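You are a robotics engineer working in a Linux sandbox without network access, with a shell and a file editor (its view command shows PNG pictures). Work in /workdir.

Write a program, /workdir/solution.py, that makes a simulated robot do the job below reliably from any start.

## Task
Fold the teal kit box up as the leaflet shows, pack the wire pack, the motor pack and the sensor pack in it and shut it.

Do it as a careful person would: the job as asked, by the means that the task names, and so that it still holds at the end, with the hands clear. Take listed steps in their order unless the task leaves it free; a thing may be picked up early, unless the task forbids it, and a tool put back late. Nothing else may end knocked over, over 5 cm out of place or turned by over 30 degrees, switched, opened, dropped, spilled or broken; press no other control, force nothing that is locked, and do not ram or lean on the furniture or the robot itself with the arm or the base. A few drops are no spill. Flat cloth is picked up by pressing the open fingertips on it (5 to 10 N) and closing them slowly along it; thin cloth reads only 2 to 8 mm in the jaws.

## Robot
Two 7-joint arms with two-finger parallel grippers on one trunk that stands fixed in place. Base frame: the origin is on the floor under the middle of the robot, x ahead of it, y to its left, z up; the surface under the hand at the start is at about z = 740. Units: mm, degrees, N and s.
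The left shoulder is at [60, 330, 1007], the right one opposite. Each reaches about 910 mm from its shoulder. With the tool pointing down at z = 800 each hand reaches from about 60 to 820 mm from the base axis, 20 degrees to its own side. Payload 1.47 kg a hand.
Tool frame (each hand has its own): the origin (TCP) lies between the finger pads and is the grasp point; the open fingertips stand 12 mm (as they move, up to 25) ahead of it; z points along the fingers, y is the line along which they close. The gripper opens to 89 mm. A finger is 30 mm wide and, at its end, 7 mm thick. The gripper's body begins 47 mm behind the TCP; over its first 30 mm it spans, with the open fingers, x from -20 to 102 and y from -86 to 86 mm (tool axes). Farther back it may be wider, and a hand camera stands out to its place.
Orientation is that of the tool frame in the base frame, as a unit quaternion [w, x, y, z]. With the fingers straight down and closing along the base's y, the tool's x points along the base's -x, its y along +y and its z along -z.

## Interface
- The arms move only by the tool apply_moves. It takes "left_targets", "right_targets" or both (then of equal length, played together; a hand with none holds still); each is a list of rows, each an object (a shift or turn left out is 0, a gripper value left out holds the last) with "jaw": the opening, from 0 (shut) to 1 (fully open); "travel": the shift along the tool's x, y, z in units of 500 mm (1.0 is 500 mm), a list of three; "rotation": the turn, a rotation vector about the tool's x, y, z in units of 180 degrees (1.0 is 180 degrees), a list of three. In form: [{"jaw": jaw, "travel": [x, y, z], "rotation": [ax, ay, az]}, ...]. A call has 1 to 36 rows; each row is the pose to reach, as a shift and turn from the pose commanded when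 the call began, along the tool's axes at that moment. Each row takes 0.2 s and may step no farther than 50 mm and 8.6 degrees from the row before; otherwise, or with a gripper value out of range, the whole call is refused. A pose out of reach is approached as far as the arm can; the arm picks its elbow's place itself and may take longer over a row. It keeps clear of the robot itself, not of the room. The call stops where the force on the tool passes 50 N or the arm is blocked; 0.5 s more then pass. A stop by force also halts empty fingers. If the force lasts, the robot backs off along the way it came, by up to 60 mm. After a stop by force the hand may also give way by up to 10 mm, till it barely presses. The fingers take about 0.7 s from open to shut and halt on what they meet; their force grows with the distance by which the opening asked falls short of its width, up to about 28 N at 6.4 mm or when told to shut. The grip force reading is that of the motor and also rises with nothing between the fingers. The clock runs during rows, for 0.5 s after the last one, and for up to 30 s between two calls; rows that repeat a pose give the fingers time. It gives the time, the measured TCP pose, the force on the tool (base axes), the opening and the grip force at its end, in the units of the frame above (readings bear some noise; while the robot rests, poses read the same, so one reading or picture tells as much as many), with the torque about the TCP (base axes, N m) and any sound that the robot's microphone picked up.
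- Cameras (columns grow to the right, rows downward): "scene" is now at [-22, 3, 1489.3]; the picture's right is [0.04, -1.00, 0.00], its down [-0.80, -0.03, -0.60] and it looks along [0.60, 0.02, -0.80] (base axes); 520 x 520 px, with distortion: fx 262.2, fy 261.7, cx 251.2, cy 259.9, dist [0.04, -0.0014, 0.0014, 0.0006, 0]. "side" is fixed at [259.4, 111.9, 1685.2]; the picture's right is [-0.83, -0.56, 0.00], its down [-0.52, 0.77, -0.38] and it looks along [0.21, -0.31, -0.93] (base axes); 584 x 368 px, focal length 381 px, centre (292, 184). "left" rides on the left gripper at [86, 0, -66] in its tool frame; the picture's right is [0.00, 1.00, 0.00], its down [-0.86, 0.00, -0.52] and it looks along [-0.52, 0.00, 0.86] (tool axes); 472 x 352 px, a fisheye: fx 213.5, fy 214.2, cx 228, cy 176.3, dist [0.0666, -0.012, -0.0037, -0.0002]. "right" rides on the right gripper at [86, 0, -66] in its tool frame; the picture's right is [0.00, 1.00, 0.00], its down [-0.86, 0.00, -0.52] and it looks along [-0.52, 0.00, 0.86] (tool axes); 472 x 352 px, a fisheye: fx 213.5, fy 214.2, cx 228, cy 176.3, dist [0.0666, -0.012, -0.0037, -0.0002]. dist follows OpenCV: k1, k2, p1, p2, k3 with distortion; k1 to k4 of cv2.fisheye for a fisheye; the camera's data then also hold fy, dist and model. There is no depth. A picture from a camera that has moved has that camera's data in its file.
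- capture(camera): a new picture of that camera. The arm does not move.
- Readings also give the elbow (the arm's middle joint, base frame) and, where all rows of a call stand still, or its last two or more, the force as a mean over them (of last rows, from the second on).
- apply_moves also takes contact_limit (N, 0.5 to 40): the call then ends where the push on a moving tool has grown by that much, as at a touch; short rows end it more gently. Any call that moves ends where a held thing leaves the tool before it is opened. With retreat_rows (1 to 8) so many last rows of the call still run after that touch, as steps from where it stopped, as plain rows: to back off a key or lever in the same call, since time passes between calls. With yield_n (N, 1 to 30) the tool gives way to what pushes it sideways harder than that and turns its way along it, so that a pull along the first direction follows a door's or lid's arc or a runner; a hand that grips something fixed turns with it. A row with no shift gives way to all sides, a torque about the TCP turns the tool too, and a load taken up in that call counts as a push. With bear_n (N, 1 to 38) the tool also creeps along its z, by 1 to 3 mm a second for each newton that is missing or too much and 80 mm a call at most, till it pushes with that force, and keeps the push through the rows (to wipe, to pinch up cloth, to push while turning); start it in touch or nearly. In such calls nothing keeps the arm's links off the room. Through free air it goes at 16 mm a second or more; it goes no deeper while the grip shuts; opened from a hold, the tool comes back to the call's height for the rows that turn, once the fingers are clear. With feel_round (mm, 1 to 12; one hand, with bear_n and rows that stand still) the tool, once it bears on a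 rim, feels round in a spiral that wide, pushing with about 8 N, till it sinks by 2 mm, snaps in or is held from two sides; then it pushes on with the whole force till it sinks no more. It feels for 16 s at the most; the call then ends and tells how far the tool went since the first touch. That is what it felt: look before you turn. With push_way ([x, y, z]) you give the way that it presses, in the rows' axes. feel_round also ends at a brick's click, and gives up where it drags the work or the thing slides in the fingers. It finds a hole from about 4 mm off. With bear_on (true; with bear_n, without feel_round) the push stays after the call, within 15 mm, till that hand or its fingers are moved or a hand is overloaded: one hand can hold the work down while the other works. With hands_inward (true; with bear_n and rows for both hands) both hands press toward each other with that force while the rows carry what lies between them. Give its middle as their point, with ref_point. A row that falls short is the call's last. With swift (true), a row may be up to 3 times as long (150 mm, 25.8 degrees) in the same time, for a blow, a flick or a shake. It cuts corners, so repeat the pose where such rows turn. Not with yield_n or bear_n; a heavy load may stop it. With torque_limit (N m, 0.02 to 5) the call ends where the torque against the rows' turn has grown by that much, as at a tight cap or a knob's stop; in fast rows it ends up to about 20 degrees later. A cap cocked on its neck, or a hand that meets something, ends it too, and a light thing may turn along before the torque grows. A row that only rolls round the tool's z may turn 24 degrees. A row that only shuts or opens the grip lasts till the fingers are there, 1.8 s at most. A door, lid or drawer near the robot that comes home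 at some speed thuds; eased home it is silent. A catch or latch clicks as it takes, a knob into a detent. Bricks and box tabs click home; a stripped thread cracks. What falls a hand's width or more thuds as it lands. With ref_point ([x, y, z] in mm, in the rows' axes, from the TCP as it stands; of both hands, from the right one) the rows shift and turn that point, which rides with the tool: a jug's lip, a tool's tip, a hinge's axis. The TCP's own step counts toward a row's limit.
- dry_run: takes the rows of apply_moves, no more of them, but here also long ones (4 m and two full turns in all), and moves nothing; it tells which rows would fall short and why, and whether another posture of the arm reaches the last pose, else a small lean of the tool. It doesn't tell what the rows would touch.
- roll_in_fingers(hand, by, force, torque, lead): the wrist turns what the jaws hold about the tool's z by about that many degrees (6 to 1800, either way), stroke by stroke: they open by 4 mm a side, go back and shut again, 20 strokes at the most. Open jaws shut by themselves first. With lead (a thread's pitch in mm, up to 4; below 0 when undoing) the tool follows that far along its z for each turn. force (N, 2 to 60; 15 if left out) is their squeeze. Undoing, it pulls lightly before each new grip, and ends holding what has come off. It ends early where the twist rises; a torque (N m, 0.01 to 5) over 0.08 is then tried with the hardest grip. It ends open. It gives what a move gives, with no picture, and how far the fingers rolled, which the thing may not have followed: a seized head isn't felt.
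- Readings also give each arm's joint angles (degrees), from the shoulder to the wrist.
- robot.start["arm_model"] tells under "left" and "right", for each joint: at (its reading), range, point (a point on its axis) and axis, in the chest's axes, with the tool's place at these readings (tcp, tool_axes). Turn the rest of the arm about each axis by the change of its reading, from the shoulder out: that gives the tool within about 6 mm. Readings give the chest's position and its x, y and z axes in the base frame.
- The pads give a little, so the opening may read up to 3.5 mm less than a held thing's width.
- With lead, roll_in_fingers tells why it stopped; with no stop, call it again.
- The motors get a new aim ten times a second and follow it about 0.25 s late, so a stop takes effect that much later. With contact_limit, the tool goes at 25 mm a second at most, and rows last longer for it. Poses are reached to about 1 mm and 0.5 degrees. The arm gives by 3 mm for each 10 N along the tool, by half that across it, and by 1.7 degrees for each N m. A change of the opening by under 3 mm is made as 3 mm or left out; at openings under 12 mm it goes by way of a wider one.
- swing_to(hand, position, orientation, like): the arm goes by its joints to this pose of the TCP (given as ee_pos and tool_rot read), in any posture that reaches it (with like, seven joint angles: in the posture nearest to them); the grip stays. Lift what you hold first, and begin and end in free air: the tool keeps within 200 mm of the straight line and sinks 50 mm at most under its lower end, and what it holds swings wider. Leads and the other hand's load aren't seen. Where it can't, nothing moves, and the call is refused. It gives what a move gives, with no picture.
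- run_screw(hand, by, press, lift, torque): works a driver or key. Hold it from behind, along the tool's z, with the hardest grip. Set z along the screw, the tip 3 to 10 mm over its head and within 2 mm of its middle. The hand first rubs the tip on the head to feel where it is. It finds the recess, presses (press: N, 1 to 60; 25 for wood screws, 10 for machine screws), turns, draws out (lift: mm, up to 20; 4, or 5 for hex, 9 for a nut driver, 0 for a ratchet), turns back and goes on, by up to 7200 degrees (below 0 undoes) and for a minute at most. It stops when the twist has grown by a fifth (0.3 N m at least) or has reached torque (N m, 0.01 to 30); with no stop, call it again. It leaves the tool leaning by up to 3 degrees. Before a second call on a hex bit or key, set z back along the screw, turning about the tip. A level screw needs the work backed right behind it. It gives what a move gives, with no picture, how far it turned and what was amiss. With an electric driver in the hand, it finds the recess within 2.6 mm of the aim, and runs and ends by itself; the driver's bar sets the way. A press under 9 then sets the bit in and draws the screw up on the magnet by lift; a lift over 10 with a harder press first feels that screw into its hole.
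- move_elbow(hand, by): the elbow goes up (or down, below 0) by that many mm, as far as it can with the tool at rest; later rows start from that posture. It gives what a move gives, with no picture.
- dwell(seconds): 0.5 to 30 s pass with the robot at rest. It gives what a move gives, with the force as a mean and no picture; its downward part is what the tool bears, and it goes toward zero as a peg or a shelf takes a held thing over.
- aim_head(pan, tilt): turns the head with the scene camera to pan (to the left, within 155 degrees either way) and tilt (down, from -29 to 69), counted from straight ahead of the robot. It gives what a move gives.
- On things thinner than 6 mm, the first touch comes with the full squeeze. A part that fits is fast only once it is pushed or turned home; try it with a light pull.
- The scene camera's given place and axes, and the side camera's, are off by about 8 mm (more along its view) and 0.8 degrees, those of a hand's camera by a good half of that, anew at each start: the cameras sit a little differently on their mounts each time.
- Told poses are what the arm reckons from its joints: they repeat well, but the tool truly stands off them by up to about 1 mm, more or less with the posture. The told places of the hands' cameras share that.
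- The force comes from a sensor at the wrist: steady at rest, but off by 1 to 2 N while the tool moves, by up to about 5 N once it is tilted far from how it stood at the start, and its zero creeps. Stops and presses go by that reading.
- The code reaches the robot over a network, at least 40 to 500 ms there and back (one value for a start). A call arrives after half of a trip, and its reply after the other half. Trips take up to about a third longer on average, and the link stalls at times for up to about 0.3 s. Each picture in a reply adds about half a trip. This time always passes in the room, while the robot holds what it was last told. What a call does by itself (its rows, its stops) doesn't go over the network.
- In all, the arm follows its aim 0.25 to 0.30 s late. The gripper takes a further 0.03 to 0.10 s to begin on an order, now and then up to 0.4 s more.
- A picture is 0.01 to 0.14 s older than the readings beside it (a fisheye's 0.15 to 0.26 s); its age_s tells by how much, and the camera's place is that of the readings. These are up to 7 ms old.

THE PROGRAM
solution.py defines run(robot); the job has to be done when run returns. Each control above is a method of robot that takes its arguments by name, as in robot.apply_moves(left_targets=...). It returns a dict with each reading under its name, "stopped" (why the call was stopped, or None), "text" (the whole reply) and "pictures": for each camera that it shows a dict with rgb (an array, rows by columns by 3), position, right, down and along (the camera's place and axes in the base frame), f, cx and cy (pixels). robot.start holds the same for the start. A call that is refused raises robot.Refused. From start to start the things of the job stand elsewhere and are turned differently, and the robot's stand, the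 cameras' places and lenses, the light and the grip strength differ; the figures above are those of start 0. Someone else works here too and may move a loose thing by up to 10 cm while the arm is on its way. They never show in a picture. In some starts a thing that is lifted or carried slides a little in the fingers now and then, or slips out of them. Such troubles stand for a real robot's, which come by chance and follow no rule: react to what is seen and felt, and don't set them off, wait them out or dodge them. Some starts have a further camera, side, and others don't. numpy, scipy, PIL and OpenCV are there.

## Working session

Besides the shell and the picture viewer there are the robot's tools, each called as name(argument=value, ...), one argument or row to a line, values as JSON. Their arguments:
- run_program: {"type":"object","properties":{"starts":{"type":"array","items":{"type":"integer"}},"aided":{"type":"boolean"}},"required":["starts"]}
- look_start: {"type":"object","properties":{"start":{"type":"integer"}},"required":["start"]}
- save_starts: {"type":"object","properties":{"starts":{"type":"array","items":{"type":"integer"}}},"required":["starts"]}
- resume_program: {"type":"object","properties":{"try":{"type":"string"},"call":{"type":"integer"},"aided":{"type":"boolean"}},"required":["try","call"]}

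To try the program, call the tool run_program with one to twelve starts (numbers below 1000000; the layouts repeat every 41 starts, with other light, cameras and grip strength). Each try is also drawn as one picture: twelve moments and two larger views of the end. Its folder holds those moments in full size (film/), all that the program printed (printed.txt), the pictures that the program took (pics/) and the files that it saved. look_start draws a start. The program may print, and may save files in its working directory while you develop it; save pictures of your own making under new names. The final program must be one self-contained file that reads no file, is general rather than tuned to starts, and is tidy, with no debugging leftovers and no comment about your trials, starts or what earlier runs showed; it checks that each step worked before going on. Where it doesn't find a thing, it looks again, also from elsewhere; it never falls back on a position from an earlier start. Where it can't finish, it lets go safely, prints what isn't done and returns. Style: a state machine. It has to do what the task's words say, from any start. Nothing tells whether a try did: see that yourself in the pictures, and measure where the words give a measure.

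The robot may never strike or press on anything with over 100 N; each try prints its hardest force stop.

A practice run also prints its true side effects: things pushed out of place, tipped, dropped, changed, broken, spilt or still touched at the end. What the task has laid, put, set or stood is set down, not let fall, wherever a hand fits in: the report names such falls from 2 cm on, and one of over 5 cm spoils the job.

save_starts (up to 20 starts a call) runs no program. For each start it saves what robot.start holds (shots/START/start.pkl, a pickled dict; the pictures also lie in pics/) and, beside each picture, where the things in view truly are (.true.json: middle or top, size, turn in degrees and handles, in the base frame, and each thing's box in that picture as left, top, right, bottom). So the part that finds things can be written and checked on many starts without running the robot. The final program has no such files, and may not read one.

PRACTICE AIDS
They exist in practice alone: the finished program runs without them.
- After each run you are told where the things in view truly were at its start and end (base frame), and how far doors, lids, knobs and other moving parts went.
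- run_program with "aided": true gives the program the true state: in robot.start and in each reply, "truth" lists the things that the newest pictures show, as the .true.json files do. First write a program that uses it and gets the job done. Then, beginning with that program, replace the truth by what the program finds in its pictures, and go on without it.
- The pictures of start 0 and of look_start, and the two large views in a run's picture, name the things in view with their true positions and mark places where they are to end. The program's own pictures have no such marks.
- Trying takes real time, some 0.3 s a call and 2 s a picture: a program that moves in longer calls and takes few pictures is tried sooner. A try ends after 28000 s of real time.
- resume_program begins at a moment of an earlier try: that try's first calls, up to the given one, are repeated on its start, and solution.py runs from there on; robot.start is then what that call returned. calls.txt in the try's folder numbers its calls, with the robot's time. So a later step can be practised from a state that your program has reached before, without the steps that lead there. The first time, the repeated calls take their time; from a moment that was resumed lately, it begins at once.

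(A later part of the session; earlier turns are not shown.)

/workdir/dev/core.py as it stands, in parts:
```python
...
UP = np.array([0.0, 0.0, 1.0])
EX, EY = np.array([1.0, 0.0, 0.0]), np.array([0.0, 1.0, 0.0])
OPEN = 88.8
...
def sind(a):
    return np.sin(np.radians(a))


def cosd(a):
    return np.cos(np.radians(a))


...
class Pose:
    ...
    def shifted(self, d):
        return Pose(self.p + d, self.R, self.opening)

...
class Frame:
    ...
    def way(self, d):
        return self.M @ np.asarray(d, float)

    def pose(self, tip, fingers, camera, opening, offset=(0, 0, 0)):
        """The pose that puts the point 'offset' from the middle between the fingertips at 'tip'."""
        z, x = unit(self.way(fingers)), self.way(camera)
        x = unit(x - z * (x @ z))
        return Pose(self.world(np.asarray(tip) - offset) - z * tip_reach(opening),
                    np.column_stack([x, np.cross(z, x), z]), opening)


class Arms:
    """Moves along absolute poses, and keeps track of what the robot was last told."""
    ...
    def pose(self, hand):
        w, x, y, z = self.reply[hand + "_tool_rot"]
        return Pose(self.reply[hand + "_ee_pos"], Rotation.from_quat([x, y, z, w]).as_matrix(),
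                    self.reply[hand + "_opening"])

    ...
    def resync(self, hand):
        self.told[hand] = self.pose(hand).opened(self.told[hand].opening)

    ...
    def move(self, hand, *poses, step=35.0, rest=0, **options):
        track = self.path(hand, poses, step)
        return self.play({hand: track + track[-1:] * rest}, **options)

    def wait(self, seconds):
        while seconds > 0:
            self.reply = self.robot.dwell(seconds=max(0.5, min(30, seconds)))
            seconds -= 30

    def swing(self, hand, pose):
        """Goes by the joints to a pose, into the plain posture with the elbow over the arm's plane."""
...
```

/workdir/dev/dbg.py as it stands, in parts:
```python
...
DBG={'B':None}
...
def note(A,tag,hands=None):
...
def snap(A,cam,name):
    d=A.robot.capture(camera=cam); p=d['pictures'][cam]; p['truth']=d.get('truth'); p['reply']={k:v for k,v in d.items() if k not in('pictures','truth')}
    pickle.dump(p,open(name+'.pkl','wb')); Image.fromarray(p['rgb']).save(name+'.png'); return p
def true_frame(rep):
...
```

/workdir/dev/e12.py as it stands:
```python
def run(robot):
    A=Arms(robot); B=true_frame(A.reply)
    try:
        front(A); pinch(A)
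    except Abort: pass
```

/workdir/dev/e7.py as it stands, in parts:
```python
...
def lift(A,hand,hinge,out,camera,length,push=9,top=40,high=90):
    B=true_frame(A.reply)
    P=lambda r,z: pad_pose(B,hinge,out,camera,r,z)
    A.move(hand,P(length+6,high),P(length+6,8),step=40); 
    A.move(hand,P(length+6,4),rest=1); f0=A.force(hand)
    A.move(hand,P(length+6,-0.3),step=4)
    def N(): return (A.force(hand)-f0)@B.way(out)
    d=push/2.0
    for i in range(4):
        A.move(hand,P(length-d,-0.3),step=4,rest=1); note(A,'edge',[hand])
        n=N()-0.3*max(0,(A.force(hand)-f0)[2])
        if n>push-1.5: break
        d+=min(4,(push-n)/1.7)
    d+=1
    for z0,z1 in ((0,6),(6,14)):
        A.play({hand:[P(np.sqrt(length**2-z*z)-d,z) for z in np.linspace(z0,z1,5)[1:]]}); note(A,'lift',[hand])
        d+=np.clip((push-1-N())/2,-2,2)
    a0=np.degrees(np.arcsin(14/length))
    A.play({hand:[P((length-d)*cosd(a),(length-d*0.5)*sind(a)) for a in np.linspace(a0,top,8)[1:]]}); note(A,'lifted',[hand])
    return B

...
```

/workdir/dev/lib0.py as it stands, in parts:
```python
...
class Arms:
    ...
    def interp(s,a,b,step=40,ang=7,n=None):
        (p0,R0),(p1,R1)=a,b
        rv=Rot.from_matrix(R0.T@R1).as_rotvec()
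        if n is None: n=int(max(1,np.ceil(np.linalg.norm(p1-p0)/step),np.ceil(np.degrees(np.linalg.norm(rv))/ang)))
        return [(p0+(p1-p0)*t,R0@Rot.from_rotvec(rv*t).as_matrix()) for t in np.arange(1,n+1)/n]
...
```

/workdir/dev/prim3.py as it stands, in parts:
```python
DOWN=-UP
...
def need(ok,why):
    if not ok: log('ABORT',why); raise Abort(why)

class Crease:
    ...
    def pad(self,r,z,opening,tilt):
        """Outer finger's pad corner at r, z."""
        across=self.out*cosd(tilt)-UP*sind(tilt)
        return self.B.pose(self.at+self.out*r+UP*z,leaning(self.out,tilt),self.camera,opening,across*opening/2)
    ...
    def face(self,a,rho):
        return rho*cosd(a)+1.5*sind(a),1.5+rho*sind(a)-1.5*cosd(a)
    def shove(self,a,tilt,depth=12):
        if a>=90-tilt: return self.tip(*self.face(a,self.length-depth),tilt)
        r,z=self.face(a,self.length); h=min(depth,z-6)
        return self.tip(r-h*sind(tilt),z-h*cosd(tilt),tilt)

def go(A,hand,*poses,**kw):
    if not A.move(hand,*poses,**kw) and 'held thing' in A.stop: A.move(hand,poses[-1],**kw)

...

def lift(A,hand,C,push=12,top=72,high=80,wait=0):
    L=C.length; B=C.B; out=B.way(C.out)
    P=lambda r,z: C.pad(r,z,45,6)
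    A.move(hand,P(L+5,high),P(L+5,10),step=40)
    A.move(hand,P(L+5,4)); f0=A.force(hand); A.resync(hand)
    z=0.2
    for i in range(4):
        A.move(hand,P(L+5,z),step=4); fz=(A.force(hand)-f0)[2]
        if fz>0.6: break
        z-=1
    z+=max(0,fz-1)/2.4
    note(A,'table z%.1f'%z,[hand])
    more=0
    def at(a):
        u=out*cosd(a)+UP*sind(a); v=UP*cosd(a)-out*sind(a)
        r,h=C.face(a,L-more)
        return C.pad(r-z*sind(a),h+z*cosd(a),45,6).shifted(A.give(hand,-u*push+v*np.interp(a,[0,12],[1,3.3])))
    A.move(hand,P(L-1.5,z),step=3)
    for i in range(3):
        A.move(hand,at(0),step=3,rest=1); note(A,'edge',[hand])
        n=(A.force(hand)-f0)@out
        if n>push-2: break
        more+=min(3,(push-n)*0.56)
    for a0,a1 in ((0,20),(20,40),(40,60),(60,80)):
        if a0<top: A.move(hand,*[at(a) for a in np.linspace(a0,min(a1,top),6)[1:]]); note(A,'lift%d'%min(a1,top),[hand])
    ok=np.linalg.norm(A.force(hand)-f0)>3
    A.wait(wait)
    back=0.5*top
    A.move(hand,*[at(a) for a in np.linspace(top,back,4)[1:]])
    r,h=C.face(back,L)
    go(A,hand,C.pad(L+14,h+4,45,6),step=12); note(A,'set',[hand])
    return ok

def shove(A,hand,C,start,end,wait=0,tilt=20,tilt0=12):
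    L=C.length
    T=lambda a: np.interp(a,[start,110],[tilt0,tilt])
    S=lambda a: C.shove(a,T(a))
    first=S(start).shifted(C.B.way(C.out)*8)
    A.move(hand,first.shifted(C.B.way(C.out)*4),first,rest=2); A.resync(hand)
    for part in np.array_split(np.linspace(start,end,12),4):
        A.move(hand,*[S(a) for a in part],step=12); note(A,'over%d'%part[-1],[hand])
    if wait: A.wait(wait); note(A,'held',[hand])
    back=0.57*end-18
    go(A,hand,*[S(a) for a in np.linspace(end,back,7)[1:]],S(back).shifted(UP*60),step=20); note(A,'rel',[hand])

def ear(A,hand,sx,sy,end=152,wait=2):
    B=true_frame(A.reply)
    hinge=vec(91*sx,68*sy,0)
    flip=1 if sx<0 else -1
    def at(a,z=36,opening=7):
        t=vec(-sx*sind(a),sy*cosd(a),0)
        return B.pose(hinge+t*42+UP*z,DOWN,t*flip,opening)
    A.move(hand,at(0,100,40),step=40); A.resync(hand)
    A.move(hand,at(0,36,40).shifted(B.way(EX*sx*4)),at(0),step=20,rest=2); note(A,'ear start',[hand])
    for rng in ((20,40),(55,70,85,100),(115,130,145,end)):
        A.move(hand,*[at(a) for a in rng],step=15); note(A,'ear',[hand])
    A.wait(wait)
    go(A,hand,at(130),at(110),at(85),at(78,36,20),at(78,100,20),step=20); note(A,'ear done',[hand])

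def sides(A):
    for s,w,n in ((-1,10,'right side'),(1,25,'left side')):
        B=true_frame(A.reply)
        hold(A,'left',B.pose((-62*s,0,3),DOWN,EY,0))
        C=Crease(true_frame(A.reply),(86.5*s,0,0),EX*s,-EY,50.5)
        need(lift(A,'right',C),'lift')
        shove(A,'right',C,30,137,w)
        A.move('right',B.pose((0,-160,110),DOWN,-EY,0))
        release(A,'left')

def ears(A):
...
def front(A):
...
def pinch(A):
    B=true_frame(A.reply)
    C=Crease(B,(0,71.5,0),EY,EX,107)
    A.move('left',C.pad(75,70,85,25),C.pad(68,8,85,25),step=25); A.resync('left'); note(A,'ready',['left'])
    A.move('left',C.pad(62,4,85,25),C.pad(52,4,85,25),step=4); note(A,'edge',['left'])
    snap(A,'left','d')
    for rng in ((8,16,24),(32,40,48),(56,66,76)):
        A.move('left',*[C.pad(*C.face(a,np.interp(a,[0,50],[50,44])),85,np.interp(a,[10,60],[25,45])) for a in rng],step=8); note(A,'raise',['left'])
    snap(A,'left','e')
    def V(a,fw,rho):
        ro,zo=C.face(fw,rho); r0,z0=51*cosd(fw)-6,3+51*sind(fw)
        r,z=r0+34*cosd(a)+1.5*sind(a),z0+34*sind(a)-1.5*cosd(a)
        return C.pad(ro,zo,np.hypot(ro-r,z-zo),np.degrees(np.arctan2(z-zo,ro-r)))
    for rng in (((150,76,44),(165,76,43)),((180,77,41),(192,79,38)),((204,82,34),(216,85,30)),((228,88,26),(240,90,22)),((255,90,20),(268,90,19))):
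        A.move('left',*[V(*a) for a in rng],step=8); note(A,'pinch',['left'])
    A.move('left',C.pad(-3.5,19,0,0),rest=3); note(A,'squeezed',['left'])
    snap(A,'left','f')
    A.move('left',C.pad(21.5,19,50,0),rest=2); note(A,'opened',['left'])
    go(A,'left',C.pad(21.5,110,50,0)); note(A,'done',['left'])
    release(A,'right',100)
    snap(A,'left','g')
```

resume_program(
  try="runs/021_start22",
  call=94,
  aided=true,
)

```text
start 22: the program ran to its end; ended at 297 s after 45 calls; force stops 0; side effects: none; picture: runs/022_start22/film.png
truly, at the start (base frame, mm): teal kit box middle [400.0, -81.0, 741.0], turned -177.0 degrees; wire pack middle [312.0, 132.0, 749.0], turned -173.0 degrees; teal kit box inside top [400.0, -83.0, 743.0], turned -177.0 degrees; motor pack middle [325.0, 207.0, 751.0], turned -143.0 degrees; sensor pack middle [463.0, 208.0, 749.0], turned 122.0 degrees; teal kit box back wall middle [405.0, -179.0, 741.0], turned to -0.0 degrees (shut 90.0, open 0.0); teal kit box left back ear middle [517.0, -173.0, 741.0], turned to 0.0 degrees (shut 90.0, open 0.0); teal kit box left side middle [512.0, -76.0, 741.0], turned to -0.0 degrees (shut 90.0, open 0.0); box leaflet middle [683.0, -178.0, 873.0], turned -90.0 degrees; teal kit box lid middle [409.0, -271.0, 741.0], turned to -0.0 degrees (shut 90.0, open 0.0); teal kit box front wall middle [395.0, 16.0, 741.0], turned to -0.0 degrees (shut 90.0, open 0.0); teal kit box left lid wing middle [511.0, -269.0, 741.0], turned to 0.0 degrees (shut 90.0, open 0.0); teal kit box right back ear middle [293.0, -184.0, 741.0], turned to 0.0 degrees (shut 90.0, open 0.0); teal kit box right side middle [288.0, -87.0, 741.0], turned to -0.0 degrees (shut 90.0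, open 0.0); teal kit box left front ear middle [507.0, 21.0, 741.0], turned to -0.0 degrees (shut 90.0, open 0.0); teal kit box wall top middle [394.0, 45.0, 741.0], turned to -0.0 degrees (shut 90.0, open 0.0)
truly, at the end (base frame, mm): teal kit box middle [405.0, -84.0, 741.0], turned -177.0 degrees; wire pack middle [312.0, 132.0, 749.0], turned -173.0 degrees; teal kit box inside top [405.0, -86.0, 743.0], turned -177.0 degrees; motor pack middle [325.0, 207.0, 751.0], turned -143.0 degrees; sensor pack middle [463.0, 208.0, 749.0], turned 122.0 degrees; teal kit box inner wall middle [400.0, -1.0, 800.0], turned to 8.4 degrees (shut 90.0, open 0.0); teal kit box wall top middle [399.0, 20.0, 781.0], turned to 84.3 degrees (shut 90.0, open 0.0); teal kit box front wall middle [400.0, 5.0, 760.0], turned to 46.7 degrees (shut 90.0, open 0.0); teal kit box right back ear middle [345.0, -158.0, 772.0], turned to 85.8 degrees (shut 90.0, open 0.0); teal kit box left back ear middle [472.0, -151.0, 772.0], turned to 86.0 degrees (shut 90.0, open 0.0); teal kit box right front ear middle [337.0, -16.0, 773.0], turned to 82.4 degrees (shut 90.0, open 0.0); teal kit box left front ear middle [464.0, -8.0, 772.0], turned to 82.3 degrees (shut 90.0, open 0.0); teal kit box back wall middle [410.0, -181.0, 742.0], turned to 0.0 degrees (shut 90.0, open 0.0); teal kit box right side middle [313.0, -89.0, 767.0], turned to 77.7 degrees (shut 90.0, open 0.0); teal kit box left side middle [496.0, -79.0, 767.0], turned to 78.9 degrees (shut 90.0, open 0.0); teal kit box lid middle [415.0, -273.0, 742.0], turned to -0.0 degrees (shut 90.0, open 0.0)
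truly, parts that move: teal kit box back wall turns from 90 (shut) to 0 (open) degrees: -0 at the start, -1.3 to 0.3 on the way, 0 at the end; teal kit box left back ear turns from 90 (shut) to 0 (open) degrees: 0 at the start, 0 to 152.1 on the way, 86 at the end; teal kit box left side turns from 90 (shut) to 0 (open) degrees: -0 at the start, -0 to 132 on the way, 78.9 at the end; teal kit box lid turns from 90 (shut) to 0 (open) degrees: -0 at the start, -0.1 to 1.1 on the way, -0 at the end; teal kit box front wall turns from 90 (shut) to 0 (open) degrees: -0 at the start, -0.1 to 83.1 on the way, 46.7 at the end; teal kit box left lid wing turns from 90 (shut) to 0 (open) degrees: 0 at the start, 0 to 0.1 on the way, 0.1 at the end; teal kit box right back ear turns from 90 (shut) to 0 (open) degrees: 0 at the start, 0 to 151.8 on the way, 85.8 at the end; teal kit box right side turns from 90 (shut) to 0 (open) degrees: -0 at the start, -0 to 130.7 on the way, 77.7 at the end
```

```bash
/workdir/L | sed 's/ LBE=8[0-9]//; s/ RBE=8[0-9]//'
```

```text
/workdir/runs/022_start22
236s hold1 | R(-1.3 -40.3 2.9) F(-1.6 0.8 32.9) o0 | box(404 -83 741) y3 FW=1 LS=78 RS=78 LFE=82 RFE=82
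240s table z0.6 | L(0.7 160.9 3.2) F(-0.8 -0.8 1.8) o45 | box(404 -83 741) y3 FW=1 LS=78 RS=78 LFE=82 RFE=82
242s edge | L(0.2 155.1 3.3) F(0.4 8.5 -0.3) o46 | box(404 -83 741) y3 FW=1 LS=78 RS=78 LFE=82 RFE=82
243s edge | L(0.1 154.7 3.2) F(0.3 10.1 -0.1) o47 | box(404 -83 741) y3 FW=1 LS=78 RS=78 LFE=82 RFE=82
245s lift20 | L(-0.1 151.8 20.1) F(0.0 10.9 1.1) o47 | box(404 -83 741) y3 IW=7 WT=7 FW=3 LS=78 RS=78 LFE=82 RFE=82
246s lift40 | L(0.1 143.3 36.2) F(0.7 9.9 3.2) o47 | box(404 -84 741) y3 IW=15 WT=21 FW=2 LS=78 RS=78 LFE=82 RFE=82
248s lift60 | L(0.2 129.2 48.2) F(-0.8 7.7 7.1) o46 | box(404 -84 741) y3 IW=16 WT=44 LS=78 RS=78 LFE=82 RFE=82
250s lift80 | L(-1.2 111.9 50.7) F(-0.1 2.4 1.2) o45 | box(404 -84 741) y3 IW=13 WT=59 FW=6 LS=78 RS=78 LFE=82 RFE=82
256s set | L(0.5 169.7 42.1) F(0.3 -0.3 -0.1) o45 | box(404 -84 741) y3 IW=4 WT=30 LS=78 RS=78 LFE=82 RFE=82
258s over48 | L(-1.3 166.9 29.9) F(-0.3 3.1 1.5) o0 | box(404 -84 741) y3 IW=9 WT=50 LS=78 RS=78 LFE=82 RFE=82
260s over84 | L(-0.9 137.8 42.8) F(0.7 2.8 1.3) o0 | box(404 -84 741) y3 IW=13 WT=73 FW=6 LS=78 RS=78 LFE=82 RFE=82
261s over121 | L(-0.6 111.4 38.7) F(-0.4 2.5 0.2) o0 | box(404 -84 741) y3 IW=13 WT=105 FW=9 LS=78 RS=78 LFE=82 RFE=82
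262s over158 | L(0.3 94.7 21.0) F(0.7 2.4 2.1) o0 | box(404 -84 741) y3 IW=12 WT=142 FW=1 LS=78 RS=78 LFE=90 RFE=90
268s held | L(0.3 94.6 21.0) F(0.8 2.3 1.9) o0 | box(404 -84 741) y3 IW=11 WT=143 FW=1 LS=78 RS=78 LFE=90 RFE=90
271s rel | L(-0.6 148.4 100.4) F(0.2 -0.5 -0.7) o0 | box(404 -84 741) y3 IW=4 WT=84 LS=78 RS=77 LFE=82 RFE=82
273s ready | L(-0.2 100.6 26.0) F(0.1 -0.3 0.1) o85 | box(404 -84 741) y3 IW=4 WT=84 LS=78 RS=77 LFE=82 RFE=82
275s edge | L(-0.3 84.9 21.7) F(-0.2 0.1 0.0) o85 | box(404 -84 741) y3 IW=4 WT=84 LS=78 RS=77 LFE=82 RFE=82
276s raise | L(-0.1 82.7 40.5) F(-0.4 6.2 -1.3) o87 | box(404 -84 741) y3 IW=4 WT=84 FW=16 LS=78 RS=77 LFE=82 RFE=82
278s raise | L(0.4 77.2 62.0) F(-2.0 11.6 5.6) o88 | box(404 -84 741) y3 IW=4 WT=89 FW=36 LS=78 RS=77 LFE=82 RFE=82
279s raise | L(0.4 55.7 74.6) F(-0.1 2.7 1.3) o87 | box(404 -84 741) y3 IW=3 WT=76 FW=75 LS=78 RS=77 LFE=93 RFE=94
281s pinch | L(0.6 63.6 54.4) F(-0.3 1.1 3.6) o42 | box(404 -84 741) y3 IW=6 WT=81 FW=77 LS=81 RS=81 LFE=99 RFE=99
283s pinch | L(0.8 59.2 46.1) F(-0.7 0.0 4.7) o39 | box(404 -84 741) y3 IW=7 WT=95 FW=82 LS=91 RS=92 LFE=107 RFE=108
284s pinch | L(0.7 57.6 45.8) F(-7.1 10.9 23.2) o42 | box(404 -84 741) y3 IW=12 WT=92 FW=83 LS=92 RS=92 LFE=108 RFE=108
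285s pinch | L(1.0 56.3 45.4) F(-10.9 10.5 36.2) o45 | box(404 -84 741) y3 IW=17 WT=88 FW=83 LS=92 RS=92 LFE=107 RFE=108
287s pinch | L(1.3 54.1 43.6) F(-7.6 -5.6 31.4) o52 | box(404 -84 741) y3 IW=20 WT=86 FW=83 LS=92 RS=92 LFE=107 RFE=107
288s squeezed | L(1.7 54.5 42.5) F(-6.8 -5.4 31.7) o51 | box(404 -84 741) y3 IW=22 WT=85 FW=83 LS=92 RS=92 LFE=106 RFE=106
   ! stopped in row 3 (left hand): the held thing left the tool; the commanded pose is now the measured one
292s opened | L(1.3 63.6 25.8) F(-0.4 1.7 3.6) o54 | box(404 -84 741) y3 IW=13 WT=93 FW=79 LS=91 RS=91 LFE=89 RFE=89
294s done | L(-0.4 68.4 108.4) F(0.0 0.0 -0.7) o50 | box(404 -84 741) y3 IW=8 WT=84 FW=47 LS=79 RS=78 LFE=82 RFE=82
```

```bash
cd /workdir; awk '$2>266 && $2<280' runs/022_start22/calls.txt; cd dev; python3 - <<'E'
s=open('prim3.py').read()
a=s.index("    for rng in ((8,16,24)"); b=s.index("    A.move('left',C.pad(-3.5,19")
s=s[:a]+'''    for rng in ((8,16,24),(32,40,48),(56,64,70),(76,82),(88,94)):
        A.move('left',*[C.pad(*C.face(a,np.interp(a,[0,35,75],[51,51,42])),85,np.interp(a,[10,40],[25,35])) for a in rng],step=8); note(A,'raise',['left'])
    snap(A,'left','e')
    def V(a,fw,rho):
        ro,zo=C.face(fw,rho); r0,z0=51*cosd(fw)-7,1.5+51*sind(fw)
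        r,z=r0+34*cosd(a)+1.5*sind(a),z0+34*sind(a)-1.5*cosd(a)
        return C.pad(ro,zo,np.hypot(ro-r,z-zo),np.degrees(np.arctan2(z-zo,ro-r)))
    for rng in (((165,94,42),(178,93,41)),((188,92,39),(198,92,36)),((208,91,33),(218,90,29)),((228,90,26),(240,90,22)),((255,90,20),(268,90,19))):
        A.move('left',*[V(*a) for a in rng],step=8); note(A,'pinch',['left'])
'''+s[b:]
open('prim3.py','w').write(s)
E
sed -i 's/front(A); pinch(A)/pinch(A)/' e12.py
cat core.py dbg.py prim3.py e12.py > ../solution.py; python3 -m py_compile ../solution.py
```

```text
118 268.5 s dwell
119 271.0 s apply_moves
120 273.0 s apply_moves
121 274.7 s apply_moves
122 274.8 s capture
123 276.2 s apply_moves
124 277.9 s apply_moves
125 279.2 s apply_moves
126 279.3 s capture
```

resume_program(
  try="runs/022_start22",
  call=119,
  aided=true,
)

```text
start 22: the program ran to its end; ended at 295 s after 21 calls; force stops 0; side effects: none; picture: runs/023_start22/film.png
truly, at the start (base frame, mm): teal kit box middle [400.0, -81.0, 741.0], turned -177.0 degrees; wire pack middle [312.0, 132.0, 749.0], turned -173.0 degrees; teal kit box inside top [400.0, -83.0, 743.0], turned -177.0 degrees; motor pack middle [325.0, 207.0, 751.0], turned -143.0 degrees; sensor pack middle [463.0, 208.0, 749.0], turned 122.0 degrees; teal kit box back wall middle [405.0, -179.0, 741.0], turned to -0.0 degrees (shut 90.0, open 0.0); teal kit box left back ear middle [517.0, -173.0, 741.0], turned to 0.0 degrees (shut 90.0, open 0.0); teal kit box left side middle [512.0, -76.0, 741.0], turned to -0.0 degrees (shut 90.0, open 0.0); box leaflet middle [683.0, -178.0, 873.0], turned -90.0 degrees; teal kit box lid middle [409.0, -271.0, 741.0], turned to -0.0 degrees (shut 90.0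, open 0.0); teal kit box front wall middle [395.0, 16.0, 741.0], turned to -0.0 degrees (shut 90.0, open 0.0); teal kit box left lid wing middle [511.0, -269.0, 741.0], turned to 0.0 degrees (shut 90.0, open 0.0); teal kit box right back ear middle [293.0, -184.0, 741.0], turned to 0.0 degrees (shut 90.0, open 0.0); teal kit box right side middle [288.0, -87.0, 741.0], turned to -0.0 degrees (shut 90.0, open 0.0); teal kit box left front ear middle [507.0, 21.0, 741.0], turned to -0.0 degrees (shut 90.0, open 0.0); teal kit box wall top middle [394.0, 45.0, 741.0], turned to -0.0 degrees (shut 90.0, open 0.0)
truly, at the end (base frame, mm): teal kit box middle [401.0, -85.0, 742.0], turned -177.0 degrees; wire pack middle [312.0, 132.0, 749.0], turned -173.0 degrees; teal kit box inside top [401.0, -87.0, 743.0], turned -177.0 degrees; motor pack middle [325.0, 207.0, 751.0], turned -143.0 degrees; sensor pack middle [463.0, 208.0, 749.0], turned 122.0 degrees; teal kit box right back ear middle [340.0, -159.0, 773.0], turned to 85.8 degrees (shut 90.0, open 0.0); teal kit box left back ear middle [469.0, -152.0, 773.0], turned to 86.0 degrees (shut 90.0, open 0.0); teal kit box inner wall middle [394.0, 39.0, 774.0], turned to 3.1 degrees (shut 90.0, open 0.0); teal kit box left front ear middle [460.0, -10.0, 773.0], turned to 82.2 degrees (shut 90.0, open 0.0); teal kit box back wall middle [406.0, -182.0, 742.0], turned to 0.0 degrees (shut 90.0, open 0.0); teal kit box right front ear middle [333.0, -17.0, 773.0], turned to 82.3 degrees (shut 90.0, open 0.0); teal kit box right side middle [309.0, -90.0, 767.0], turned to 77.2 degrees (shut 90.0, open 0.0); teal kit box front wall middle [395.0, 12.0, 742.0], turned to 0.7 degrees (shut 90.0, open 0.0); teal kit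 box left side middle [493.0, -80.0, 767.0], turned to 77.5 degrees (shut 90.0, open 0.0); teal kit box wall top middle [394.0, 38.0, 746.0], turned to 83.5 degrees (shut 90.0, open 0.0); teal kit box lid middle [411.0, -274.0, 742.0], turned to -0.1 degrees (shut 90.0, open 0.0)
truly, parts that move: teal kit box back wall turns from 90 (shut) to 0 (open) degrees: -0 at the start, -1 to 0.2 on the way, 0 at the end; teal kit box left back ear turns from 90 (shut) to 0 (open) degrees: 0 at the start, 0 to 86 on the way, 86 at the end; teal kit box left side turns from 90 (shut) to 0 (open) degrees: -0 at the start, -0 to 77.6 on the way, 77.5 at the end; teal kit box lid turns from 90 (shut) to 0 (open) degrees: -0 at the start, -0.1 to 0.7 on the way, -0.1 at the end; teal kit box front wall turns from 90 (shut) to 0 (open) degrees: -0 at the start, -0.1 to 9.1 on the way, 0.7 at the end; teal kit box left lid wing turns from 90 (shut) to 0 (open) degrees: 0 at the start, 0 to 0.1 on the way, 0.1 at the end; teal kit box right back ear turns from 90 (shut) to 0 (open) degrees: 0 at the start, 0 to 85.8 on the way, 85.8 at the end; teal kit box right side turns from 90 (shut) to 0 (open) degrees: -0 at the start, -0 to 77.6 on the way, 77.2 at the end
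```

```bash
/workdir/L | sed 's/ LBE=8[0-9]//; s/ RBE=8[0-9]//'
```

```text
/workdir/runs/023_start22
273s ready | L(-0.1 100.7 25.7) F(0.2 -0.3 0.2) o85 | box(404 -84 741) y3 IW=4 WT=84 LS=78 RS=77 LFE=82 RFE=82
275s edge | L(-0.5 84.8 22.3) F(-0.3 0.3 -0.1) o85 | box(404 -84 741) y3 IW=4 WT=84 FW=1 LS=78 RS=77 LFE=82 RFE=82
277s raise | L(-0.2 82.4 42.1) F(0.1 2.1 -0.5) o86 | box(404 -84 741) y3 IW=4 WT=93 FW=9 LS=78 RS=77 LFE=82 RFE=82
278s raise | L(-0.1 69.7 61.1) F(-0.2 1.5 0.2) o86 | box(404 -84 741) y3 IW=6 WT=112 FW=6 LS=78 RS=77 LFE=82 RFE=82
279s raise | L(-0.1 53.0 66.4) F(0.3 1.4 0.8) o86 | box(404 -84 741) y3 IW=6 WT=125 FW=4 LS=78 RS=77 LFE=82 RFE=82
280s raise | L(0.1 43.7 67.8) F(-0.2 1.4 0.8) o86 | box(404 -84 741) y3 IW=7 WT=130 FW=4 LS=78 RS=77 LFE=84 RFE=84
281s raise | L(0.3 35.1 68.1) F(0.4 1.1 1.0) o86 | box(404 -84 741) y3 IW=7 WT=128 FW=2 LS=78 RS=77 LFE=82 RFE=82
283s pinch | L(-0.0 49.6 49.0) F(-0.0 -0.4 0.4) o46 | box(404 -84 741) y3 IW=3 WT=84 LS=78 RS=77 LFE=82 RFE=82
284s pinch | L(0.2 51.2 40.0) F(0.1 -0.1 -0.2) o43 | box(404 -84 741) y3 IW=3 WT=84 LS=78 RS=77 LFE=82 RFE=82
286s pinch | L(-0.2 55.1 31.2) F(0.2 -0.2 0.0) o37 | box(404 -84 741) y3 IW=3 WT=84 LS=78 RS=77 LFE=82 RFE=82
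287s pinch | L(-0.7 60.4 23.0) F(-0.0 -0.2 0.0) o27 | box(404 -84 741) y3 IW=3 WT=84 LS=78 RS=77 LFE=82 RFE=82
288s pinch | L(0.3 68.0 19.8) F(0.3 -0.0 -0.4) o11 | box(404 -84 741) y3 IW=3 WT=84 LS=78 RS=77 LFE=82 RFE=82
290s squeezed | L(-0.8 69.0 19.0) F(0.2 -0.1 -0.3) o0 | box(404 -84 741) y3 IW=3 WT=84 LS=78 RS=77 LFE=82 RFE=82
291s opened | L(-0.7 68.9 19.0) F(0.1 -0.1 -0.2) o50 | box(404 -84 741) y3 IW=3 WT=84 LS=78 RS=77 LFE=82 RFE=82
293s done | L(-0.9 68.3 110.1) F(0.1 -0.1 -0.6) o50 | box(404 -84 741) y3 IW=3 WT=84 LS=78 RS=77 LFE=82 RFE=82
```

```bash
cd /workdir/dev; python3 - <<'E'
s=open('prim3.py').read()
s=s.replace("def lift(A,hand,C,push=12,top=72,high=80,wait=0):","def lift(A,hand,C,push=12,top=72,high=80,wait=0,opening=45,tilt=6):")
s=s.replace("P=lambda r,z: C.pad(r,z,45,6)","P=lambda r,z: C.pad(r,z,opening,tilt)")
s=s.replace("A.move(hand,P(L+5,4)); f0","A.move(hand,P(L+5,3.3+7*sind(tilt))); f0").replace("    z=0.2\n","    z=7*sind(tilt)-0.5\n")
s=s.replace("h+z*cosd(a),45,6)","h+z*cosd(a),opening,tilt)").replace("go(A,hand,C.pad(L+14,h+4,45,6),step=12)","go(A,hand,P(L+14,h+4),step=12)")
a=s.index("    A.move('left',C.pad(75,70,85,25)"); b=s.index("    snap(A,'left','e')")
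s=s[:a]+'''    A.move('left',C.pad(75,90,85,20))
    need(lift(A,'left',Crease(B,(0,71.5,0),EY,EX,52.5),push=9,top=55,opening=85,tilt=20),'front')
    A.move('left',C.pad(62,10,85,35),rest=1); A.resync('left')
    for rng in ((18,28,38),(48,58,68),(76,82),(88,94)):
        A.move('left',*[C.pad(*C.face(a,42),85,35) for a in rng],step=8); note(A,'raise',['left'])
'''+s[b:]
open('prim3.py','w').write(s)
E
cat core.py dbg.py prim3.py e12.py > ../solution.py; python3 -m py_compile ../solution.py
```

```text
(no output)
```

resume_program(
  try="runs/022_start22",
  call=119,
  aided=true,
)

```text
start 22: the program ran to its end; ended at 310 s after 31 calls; force stops 2, the hardest at 58 N; side effects: none; picture: runs/024_start22/film.png
truly, at the start (base frame, mm): teal kit box middle [400.0, -81.0, 741.0], turned -177.0 degrees; wire pack middle [312.0, 132.0, 749.0], turned -173.0 degrees; teal kit box inside top [400.0, -83.0, 743.0], turned -177.0 degrees; motor pack middle [325.0, 207.0, 751.0], turned -143.0 degrees; sensor pack middle [463.0, 208.0, 749.0], turned 122.0 degrees; teal kit box back wall middle [405.0, -179.0, 741.0], turned to -0.0 degrees (shut 90.0, open 0.0); teal kit box left back ear middle [517.0, -173.0, 741.0], turned to 0.0 degrees (shut 90.0, open 0.0); teal kit box left side middle [512.0, -76.0, 741.0], turned to -0.0 degrees (shut 90.0, open 0.0); box leaflet middle [683.0, -178.0, 873.0], turned -90.0 degrees; teal kit box lid middle [409.0, -271.0, 741.0], turned to -0.0 degrees (shut 90.0, open 0.0); teal kit box front wall middle [395.0, 16.0, 741.0], turned to -0.0 degrees (shut 90.0, open 0.0); teal kit box left lid wing middle [511.0, -269.0, 741.0], turned to 0.0 degrees (shut 90.0, open 0.0); teal kit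 box right back ear middle [293.0, -184.0, 741.0], turned to 0.0 degrees (shut 90.0, open 0.0); teal kit box right side middle [288.0, -87.0, 741.0], turned to -0.0 degrees (shut 90.0, open 0.0); teal kit box left front ear middle [507.0, 21.0, 741.0], turned to -0.0 degrees (shut 90.0, open 0.0); teal kit box wall top middle [394.0, 45.0, 741.0], turned to -0.0 degrees (shut 90.0, open 0.0)
truly, at the end (base frame, mm): teal kit box middle [404.0, -78.0, 741.0], turned -176.0 degrees; wire pack middle [312.0, 132.0, 749.0], turned -173.0 degrees; teal kit box inside top [404.0, -80.0, 743.0], turned -176.0 degrees; motor pack middle [325.0, 207.0, 751.0], turned -143.0 degrees; sensor pack middle [463.0, 208.0, 749.0], turned 122.0 degrees; teal kit box inner wall middle [399.0, -3.0, 797.0], turned to 23.0 degrees (shut 90.0, open 0.0); teal kit box wall top middle [397.0, 22.0, 784.0], turned to 80.0 degrees (shut 90.0, open 0.0); teal kit box front wall middle [398.0, 9.0, 762.0], turned to 52.1 degrees (shut 90.0, open 0.0); teal kit box right back ear middle [347.0, -153.0, 772.0], turned to 85.6 degrees (shut 90.0, open 0.0); teal kit box left back ear middle [472.0, -144.0, 771.0], turned to 85.8 degrees (shut 90.0, open 0.0); teal kit box right front ear middle [337.0, -12.0, 772.0], turned to 84.2 degrees (shut 90.0, open 0.0); teal kit box left front ear middle [461.0, -3.0, 771.0], turned to 83.4 degrees (shut 90.0, open 0.0); teal kit box back wall middle [411.0, -176.0, 742.0], turned to 0.0 degrees (shut 90.0, open 0.0); teal kit box right side middle [314.0, -85.0, 767.0], turned to 80.1 degrees (shut 90.0, open 0.0); teal kit box left side middle [495.0, -72.0, 767.0], turned to 80.5 degrees (shut 90.0, open 0.0); teal kit box lid middle [418.0, -267.0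, 742.0], turned to -0.0 degrees (shut 90.0, open 0.0)
truly, parts that move: teal kit box back wall turns from 90 (shut) to 0 (open) degrees: -0 at the start, -0 to 0.3 on the way, 0 at the end; teal kit box left back ear turns from 90 (shut) to 0 (open) degrees: 0 at the start, 0 to 86 on the way, 85.8 at the end; teal kit box left side turns from 90 (shut) to 0 (open) degrees: -0 at the start, -0 to 91.9 on the way, 80.5 at the end; teal kit box lid turns from 90 (shut) to 0 (open) degrees: -0 at the start, -0.1 to -0 on the way, -0 at the end; teal kit box front wall turns from 90 (shut) to 0 (open) degrees: -0 at the start, -0 to 93.5 on the way, 52.1 at the end; teal kit box left lid wing turns from 90 (shut) to 0 (open) degrees: 0 at the start, 0 to 0 on the way, 0 at the end; teal kit box right back ear turns from 90 (shut) to 0 (open) degrees: 0 at the start, 0 to 85.8 on the way, 85.6 at the end; teal kit box right side turns from 90 (shut) to 0 (open) degrees: -0 at the start, -0 to 92 on the way, 80.1 at the end
```

```bash
/workdir/L | sed 's/ LBE=8[0-9]//; s/ RBE=8[0-9]//'
```

```text
/workdir/runs/024_start22
276s table z2.0 | L(-0.0 89.3 16.2) F(0.7 -0.3 1.5) o85 | box(404 -84 741) y3 IW=4 WT=84 LS=78 RS=77 LFE=82 RFE=82
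279s edge | L(-0.2 82.8 17.2) F(-0.9 6.2 -0.3) o86 | box(404 -84 741) y3 IW=4 WT=84 FW=2 LS=78 RS=77 LFE=82 RFE=82
280s edge | L(-0.2 82.5 17.2) F(-1.4 7.7 0.5) o87 | box(404 -84 741) y3 IW=4 WT=84 FW=2 LS=78 RS=77 LFE=82 RFE=82
281s lift20 | L(-0.3 78.9 33.6) F(-0.9 7.7 -0.5) o87 | box(404 -84 741) y3 IW=4 WT=84 FW=20 LS=78 RS=77 LFE=82 RFE=82
283s lift40 | L(-0.3 70.0 48.6) F(-0.3 6.5 1.6) o87 | box(404 -84 741) y3 IW=4 WT=84 FW=39 LS=78 RS=77 LFE=82 RFE=82
284s lift55 | L(-0.3 59.0 57.6) F(-0.0 5.0 2.4) o86 | box(404 -84 741) y3 IW=4 WT=84 FW=56 LS=78 RS=77 LFE=82 RFE=82
287s set | L(-0.4 98.1 43.0) F(-0.0 -0.1 0.0) o85 | box(404 -84 741) y3 IW=4 WT=84 FW=25 LS=78 RS=77 LFE=82 RFE=82
290s raise | L(-0.5 70.5 49.6) F(-0.5 1.1 -0.7) o85 | box(404 -84 741) y3 IW=4 WT=84 FW=40 LS=78 RS=77 LFE=82 RFE=82
291s raise | L(0.1 54.5 63.0) F(0.4 2.9 -2.1) o85 | box(404 -84 741) y3 IW=3 WT=80 FW=65 LS=78 RS=77 LFE=83 RFE=84
292s raise | L(0.1 45.2 66.9) F(0.0 3.5 -1.8) o86 | box(404 -84 741) y3 IW=3 WT=73 FW=79 LS=78 RS=77 LFE=96 RFE=96
293s raise | L(0.1 36.3 67.8) F(-0.4 4.1 -0.6) o86 | box(404 -84 741) y3 IW=2 WT=66 FW=90 LS=79 RS=78 LFE=109 RFE=110
296s pinch | L(0.9 47.5 55.6) F(-2.6 3.6 10.0) o46 | box(404 -84 741) y3 IW=11 WT=65 FW=94 LS=81 RS=81 LFE=119 RFE=119
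297s pinch | L(1.1 46.5 55.0) F(-6.6 6.8 22.1) o47 | box(404 -84 741) y3 IW=25 WT=58 FW=93 LS=82 RS=82 LFE=119 RFE=119
298s pinch | L(1.1 47.9 53.4) F(-11.4 7.8 33.6) o44 | box(404 -84 741) y3 IW=45 WT=45 FW=93 LS=82 RS=82 LFE=118 RFE=118
   ! stopped in row 2 (left hand): the force on the tool passed its limit at 52 N (the readings are from after the stop); the commanded pose is now the measured one
300s pinch | L(4.2 47.9 57.3) F(-1.4 6.2 9.8) o28 | box(406 -86 741) y3 IW=24 WT=61 FW=93 LS=83 RS=83 LFE=117 RFE=117
   ! stopped in row 6 (left hand): the force on the tool passed its limit at 58 N (the readings are from after the stop); the commanded pose is now the measured one
301s pinch | L(5.4 45.1 58.1) F(-0.2 0.2 3.0) o11 | box(407 -87 741) y3 IW=27 WT=68 FW=82 LS=84 RS=84 LFE=104 RFE=106
303s squeezed | L(5.0 50.5 49.9) F(-5.2 -8.1 46.1) o0 | box(407 -87 741) y3 IW=38 WT=78 FW=78 LS=92 RS=92 LFE=98 RFE=100
305s opened | L(3.1 62.5 28.8) F(2.0 -5.0 11.3) o61 | box(405 -80 741) y3 IW=33 WT=81 FW=77 LS=90 RS=92 LFE=89 RFE=96
   ! stopped in row 3 (left hand): the held thing left the tool; the commanded pose is now the measured one
308s done | L(-0.4 68.4 110.0) F(0.4 -0.3 -0.1) o50 | box(404 -78 741) y4 IW=23 WT=80 FW=52 LS=80 RS=80 LFE=83 RFE=84
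```

```bash
cd /workdir/dev; python3 - <<'E'
s=open('prim3.py').read()
a=s.index("def shove(A"); b=s.index("def ear(A")
s=s[:a]+'''def shove(A,hand,C,start,end,wait=0,tilt=20,tilt0=12,depth=12):
    L=C.length; B=C.B
    T=lambda a: np.interp(a,[start,110],[tilt0,tilt])
    S=lambda a: C.shove(a,T(a),np.interp(a,[100,135],[12,depth]))
    first=S(start).shifted(B.way(C.out)*8)
    A.move(hand,first.shifted(B.way(C.out)*4),first,rest=2); A.resync(hand)
    A.move(hand,*[S(a) for a in np.linspace(start,end,12)],step=12,rest=1); note(A,'over',[hand])
    aim=S(end)
    for i in range(4):
        miss=S(end).p-A.pose(hand).p
        if miss@B.way(-C.out*sind(end)+UP*cosd(end))<1.0: break
        aim=aim.shifted(miss*1.3); A.move(hand,aim,step=4,rest=1); note(A,'more',[hand])
    if wait: A.wait(wait); note(A,'held',[hand])
    back=0.57*end-18
    go(A,hand,*[S(a) for a in np.linspace(end,back,7)[1:]],S(back).shifted(UP*60),step=20); note(A,'rel',[hand])

'''+s[b:]
s=s.replace("for s,w,n in ((-1,10,'right side'),(1,25,'left side')):","for s,e in zip((-1,1),DBG['ends']):").replace("shove(A,'right',C,30,137,w)","shove(A,'right',C,26,e,10,depth=7)")
s=s.replace("A.move(hand,*[at(a) for a in rng],step=15); note(A,'ear',[hand])","A.move(hand,*[at(a) for a in rng],step=15)\n    note(A,'ear',[hand])").replace("; note(A,'ear start',[hand])","")
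s=s.replace("; note(A,'lift%d'%min(a1,top),[hand])","\n    note(A,'lift',[hand])").replace("; note(A,'edge',[hand])","").replace("    note(A,'table z%.1f'%z,[hand])\n","")
open('prim3.py','w').write(s)
E
cat > e11.py <<'E'
def run(robot):
    A=Arms(robot); B=true_frame(A.reply)
    DBG['ends']=(146,149) if B.yaw>0 else (152,155)
    A.swing('left',B.pose((0,200,250),DOWN,EY,0))
    A.swing('right',B.pose((-60,-160,200),DOWN,-EY,OPEN))
    try:
        sides(A); ears(A); front(A); pinch(A)
    except Abort: pass
E
cat core.py dbg.py prim3.py e11.py > ../solution.py; python3 -m py_compile ../solution.py
```

```text
(no output)
```

run_program(
  starts=[22,39],
  aided=true,
)

```text
start 22: the program ran to its end; ended at 272 s after 133 calls; force stops 0; side effects: starter box is still touched; picture: runs/025_start22/film.png
truly, at the start (base frame, mm): teal kit box middle [400.0, -81.0, 741.0], turned -177.0 degrees; wire pack middle [312.0, 132.0, 749.0], turned -173.0 degrees; teal kit box inside top [400.0, -83.0, 743.0], turned -177.0 degrees; motor pack middle [325.0, 207.0, 751.0], turned -143.0 degrees; sensor pack middle [463.0, 208.0, 749.0], turned 122.0 degrees; teal kit box back wall middle [405.0, -179.0, 741.0], turned to -0.0 degrees (shut 90.0, open 0.0); teal kit box left back ear middle [517.0, -173.0, 741.0], turned to 0.0 degrees (shut 90.0, open 0.0); teal kit box left side middle [512.0, -76.0, 741.0], turned to -0.0 degrees (shut 90.0, open 0.0); box leaflet middle [683.0, -178.0, 873.0], turned -90.0 degrees; teal kit box lid middle [409.0, -271.0, 741.0], turned to -0.0 degrees (shut 90.0, open 0.0); teal kit box front wall middle [395.0, 16.0, 741.0], turned to -0.0 degrees (shut 90.0, open 0.0); teal kit box left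 lid wing middle [511.0, -269.0, 741.0], turned to 0.0 degrees (shut 90.0, open 0.0); teal kit box right back ear middle [293.0, -184.0, 741.0], turned to 0.0 degrees (shut 90.0, open 0.0); teal kit box right side middle [288.0, -87.0, 741.0], turned to -0.0 degrees (shut 90.0, open 0.0); teal kit box left front ear middle [507.0, 21.0, 741.0], turned to -0.0 degrees (shut 90.0, open 0.0); teal kit box wall top middle [394.0, 45.0, 741.0], turned to -0.0 degrees (shut 90.0, open 0.0)
truly, at the end (base frame, mm): teal kit box middle [400.0, -82.0, 741.0], turned -177.0 degrees; wire pack middle [374.0, 132.0, 749.0], turned -173.0 degrees; teal kit box inside top [400.0, -84.0, 743.0], turned -177.0 degrees; motor pack middle [325.0, 207.0, 751.0], turned -143.0 degrees; sensor pack middle [463.0, 208.0, 749.0], turned 122.0 degrees; teal kit box inner wall middle [393.0, 43.0, 768.0], turned to 84.8 degrees (shut 90.0, open 0.0); teal kit box front wall middle [395.0, 15.0, 741.0], turned to -0.1 degrees (shut 90.0, open 0.0); teal kit box back wall middle [405.0, -179.0, 741.0], turned to 0.2 degrees (shut 90.0, open 0.0); teal kit box wall top middle [393.0, 44.0, 742.0], turned to 15.0 degrees (shut 90.0, open 0.0); teal kit box right back ear middle [340.0, -157.0, 772.0], turned to 83.1 degrees (shut 90.0, open 0.0); teal kit box left back ear middle [466.0, -150.0, 771.0], turned to 83.7 degrees (shut 90.0, open 0.0); teal kit box left front ear middle [458.0, -7.0, 771.0], turned to 83.3 degrees (shut 90.0, open 0.0); teal kit box right front ear middle [334.0, -14.0, 772.0], turned to 83.2 degrees (shut 90.0, open 0.0); teal kit box right side middle [309.0, -87.0, 767.0], turned to 79.7 degrees (shut 90.0, open 0.0); teal kit box left side middle [490.0,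 -77.0, 767.0], turned to 80.9 degrees (shut 90.0, open 0.0); teal kit box lid middle [410.0, -271.0, 742.0], turned to -0.1 degrees (shut 90.0, open 0.0)
truly, parts that move: teal kit box back wall turns from 90 (shut) to 0 (open) degrees: -0 at the start, -0.3 to 0.2 on the way, 0.2 at the end; teal kit box left back ear turns from 90 (shut) to 0 (open) degrees: 0 at the start, -48.2 to 149.4 on the way, 83.7 at the end; teal kit box left side turns from 90 (shut) to 0 (open) degrees: -0 at the start, -0 to 151.8 on the way, 80.9 at the end; teal kit box lid turns from 90 (shut) to 0 (open) degrees: -0 at the start, -0.1 to 0.2 on the way, -0.1 at the end; teal kit box front wall turns from 90 (shut) to 0 (open) degrees: -0 at the start, -0.1 to 2.2 on the way, -0.1 at the end; teal kit box left lid wing turns from 90 (shut) to 0 (open) degrees: 0 at the start, 0 to 0.1 on the way, 0.1 at the end; teal kit box right back ear turns from 90 (shut) to 0 (open) degrees: 0 at the start, -22 to 149.1 on the way, 83.1 at the end; teal kit box right side turns from 90 (shut) to 0 (open) degrees: -0 at the start, -0 to 144.1 on the way, 79.7 at the end

start 39: the program ran to its end; ended at 293 s after 149 calls; force stops 0; side effects: none; picture: runs/025_start39/film.png
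truly, at the start (base frame, mm): teal kit box middle [399.0, -75.0, 741.0], turned 175.0 degrees; wire pack middle [346.0, 294.0, 749.0], turned -11.0 degrees; teal kit box inside top [399.0, -77.0, 743.0], turned 175.0 degrees; motor pack middle [376.0, 188.0, 751.0], turned 136.0 degrees; sensor pack middle [465.0, 246.0, 749.0], turned -94.0 degrees; ceiling light key middle [789.0, 150.0, 1100.0], slid to -0.0 (shut 0.0, open 2.0); teal kit box back wall middle [391.0, -172.0, 741.0], turned to -0.0 degrees (shut 90.0, open 0.0); teal kit box left back ear middle [503.0, -181.0, 741.0], turned to 0.0 degrees (shut 90.0, open 0.0); teal kit box left side middle [511.0, -85.0, 741.0], turned to -0.0 degrees (shut 90.0, open 0.0); box leaflet middle [684.0, -129.0, 873.0], turned -92.0 degrees; teal kit box lid middle [383.0, -264.0, 741.0], turned to -0.0 degrees (shut 90.0, open 0.0); teal kit box left lid wing middle [484.0, -276.0, 741.0], turned to 0.0 degrees (shut 90.0, open 0.0); door lever middle [822.0, 561.0, 1021.0], turned to -0.0 degrees (shut 0.0, open 40.0); teal kit box front wall middle [407.0, 22.0, 741.0], turned to -0.0 degrees (shut 90.0, open 0.0); teal kit box left front ear middle [519.0, 12.0, 741.0], turned to -0.0 degrees (shut 90.0, open 0.0); teal kit box right back ear middle [279.0, -162.0, 741.0], turned to 0.0 degrees (shut 90.0, open 0.0)
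truly, at the end (base frame, mm): teal kit box middle [400.0, -75.0, 741.0], turned 174.0 degrees; wire pack middle [346.0, 294.0, 749.0], turned -11.0 degrees; teal kit box inside top [399.0, -77.0, 743.0], turned 174.0 degrees; motor pack middle [376.0, 188.0, 751.0], turned 136.0 degrees; sensor pack middle [465.0, 246.0, 749.0], turned -94.0 degrees; teal kit box inner wall middle [407.0, 0.0, 794.0], turned to 30.9 degrees (shut 90.0, open 0.0); teal kit box wall top middle [410.0, 26.0, 783.0], turned to 81.1 degrees (shut 90.0, open 0.0); teal kit box front wall middle [408.0, 12.0, 761.0], turned to 50.3 degrees (shut 90.0, open 0.0); teal kit box right back ear middle [335.0, -141.0, 767.0], turned to 83.5 degrees (shut 90.0, open 0.0); teal kit box left back ear middle [454.0, -152.0, 770.0], turned to 84.9 degrees (shut 90.0, open 0.0); teal kit box right front ear middle [350.0, -1.0, 767.0], turned to 87.5 degrees (shut 90.0, open 0.0); teal kit box back wall middle [390.0, -172.0, 742.0], turned to 0.2 degrees (shut 90.0, open 0.0); teal kit box right side middle [314.0, -67.0, 767.0], turned to 90.3 degrees (shut 90.0, open 0.0); teal kit box left side middle [489.0, -84.0, 767.0], turned to 82.6 degrees (shut 90.0, open 0.0); teal kit box left front ear middle [510.0, 9.0, 765.0], turned to -23.1 degrees (shut 90.0, open 0.0); teal kit box lid middle [381.0, -264.0, 742.0], turned to -0.2 degrees (shut 90.0, open 0.0)
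truly, parts that move: ceiling light key slides from 0 (shut) to 2 (open) mm: -0 at the start, -0 to -0 on the way, -0 at the end; teal kit box back wall turns from 90 (shut) to 0 (open) degrees: -0 at the start, -1.1 to 1.6 on the way, 0.2 at the end; teal kit box left back ear turns from 90 (shut) to 0 (open) degrees: 0 at the start, -75.5 to 151.2 on the way, 84.9 at the end; teal kit box left side turns from 90 (shut) to 0 (open) degrees: -0 at the start, -0 to 160 on the way, 82.6 at the end; teal kit box lid turns from 90 (shut) to 0 (open) degrees: -0 at the start, -0.3 to 0.8 on the way, -0.2 at the end; teal kit box left lid wing turns from 90 (shut) to 0 (open) degrees: 0 at the start, 0 to 0.2 on the way, 0.2 at the end; door lever turns from 0 (shut) to 40 (open) degrees: -0 at the start, -0 to -0 on the way, -0 at the end; teal kit box front wall turns from 90 (shut) to 0 (open) degrees: -0 at the start, -0.1 to 89.5 on the way, 50.3 at the end
```

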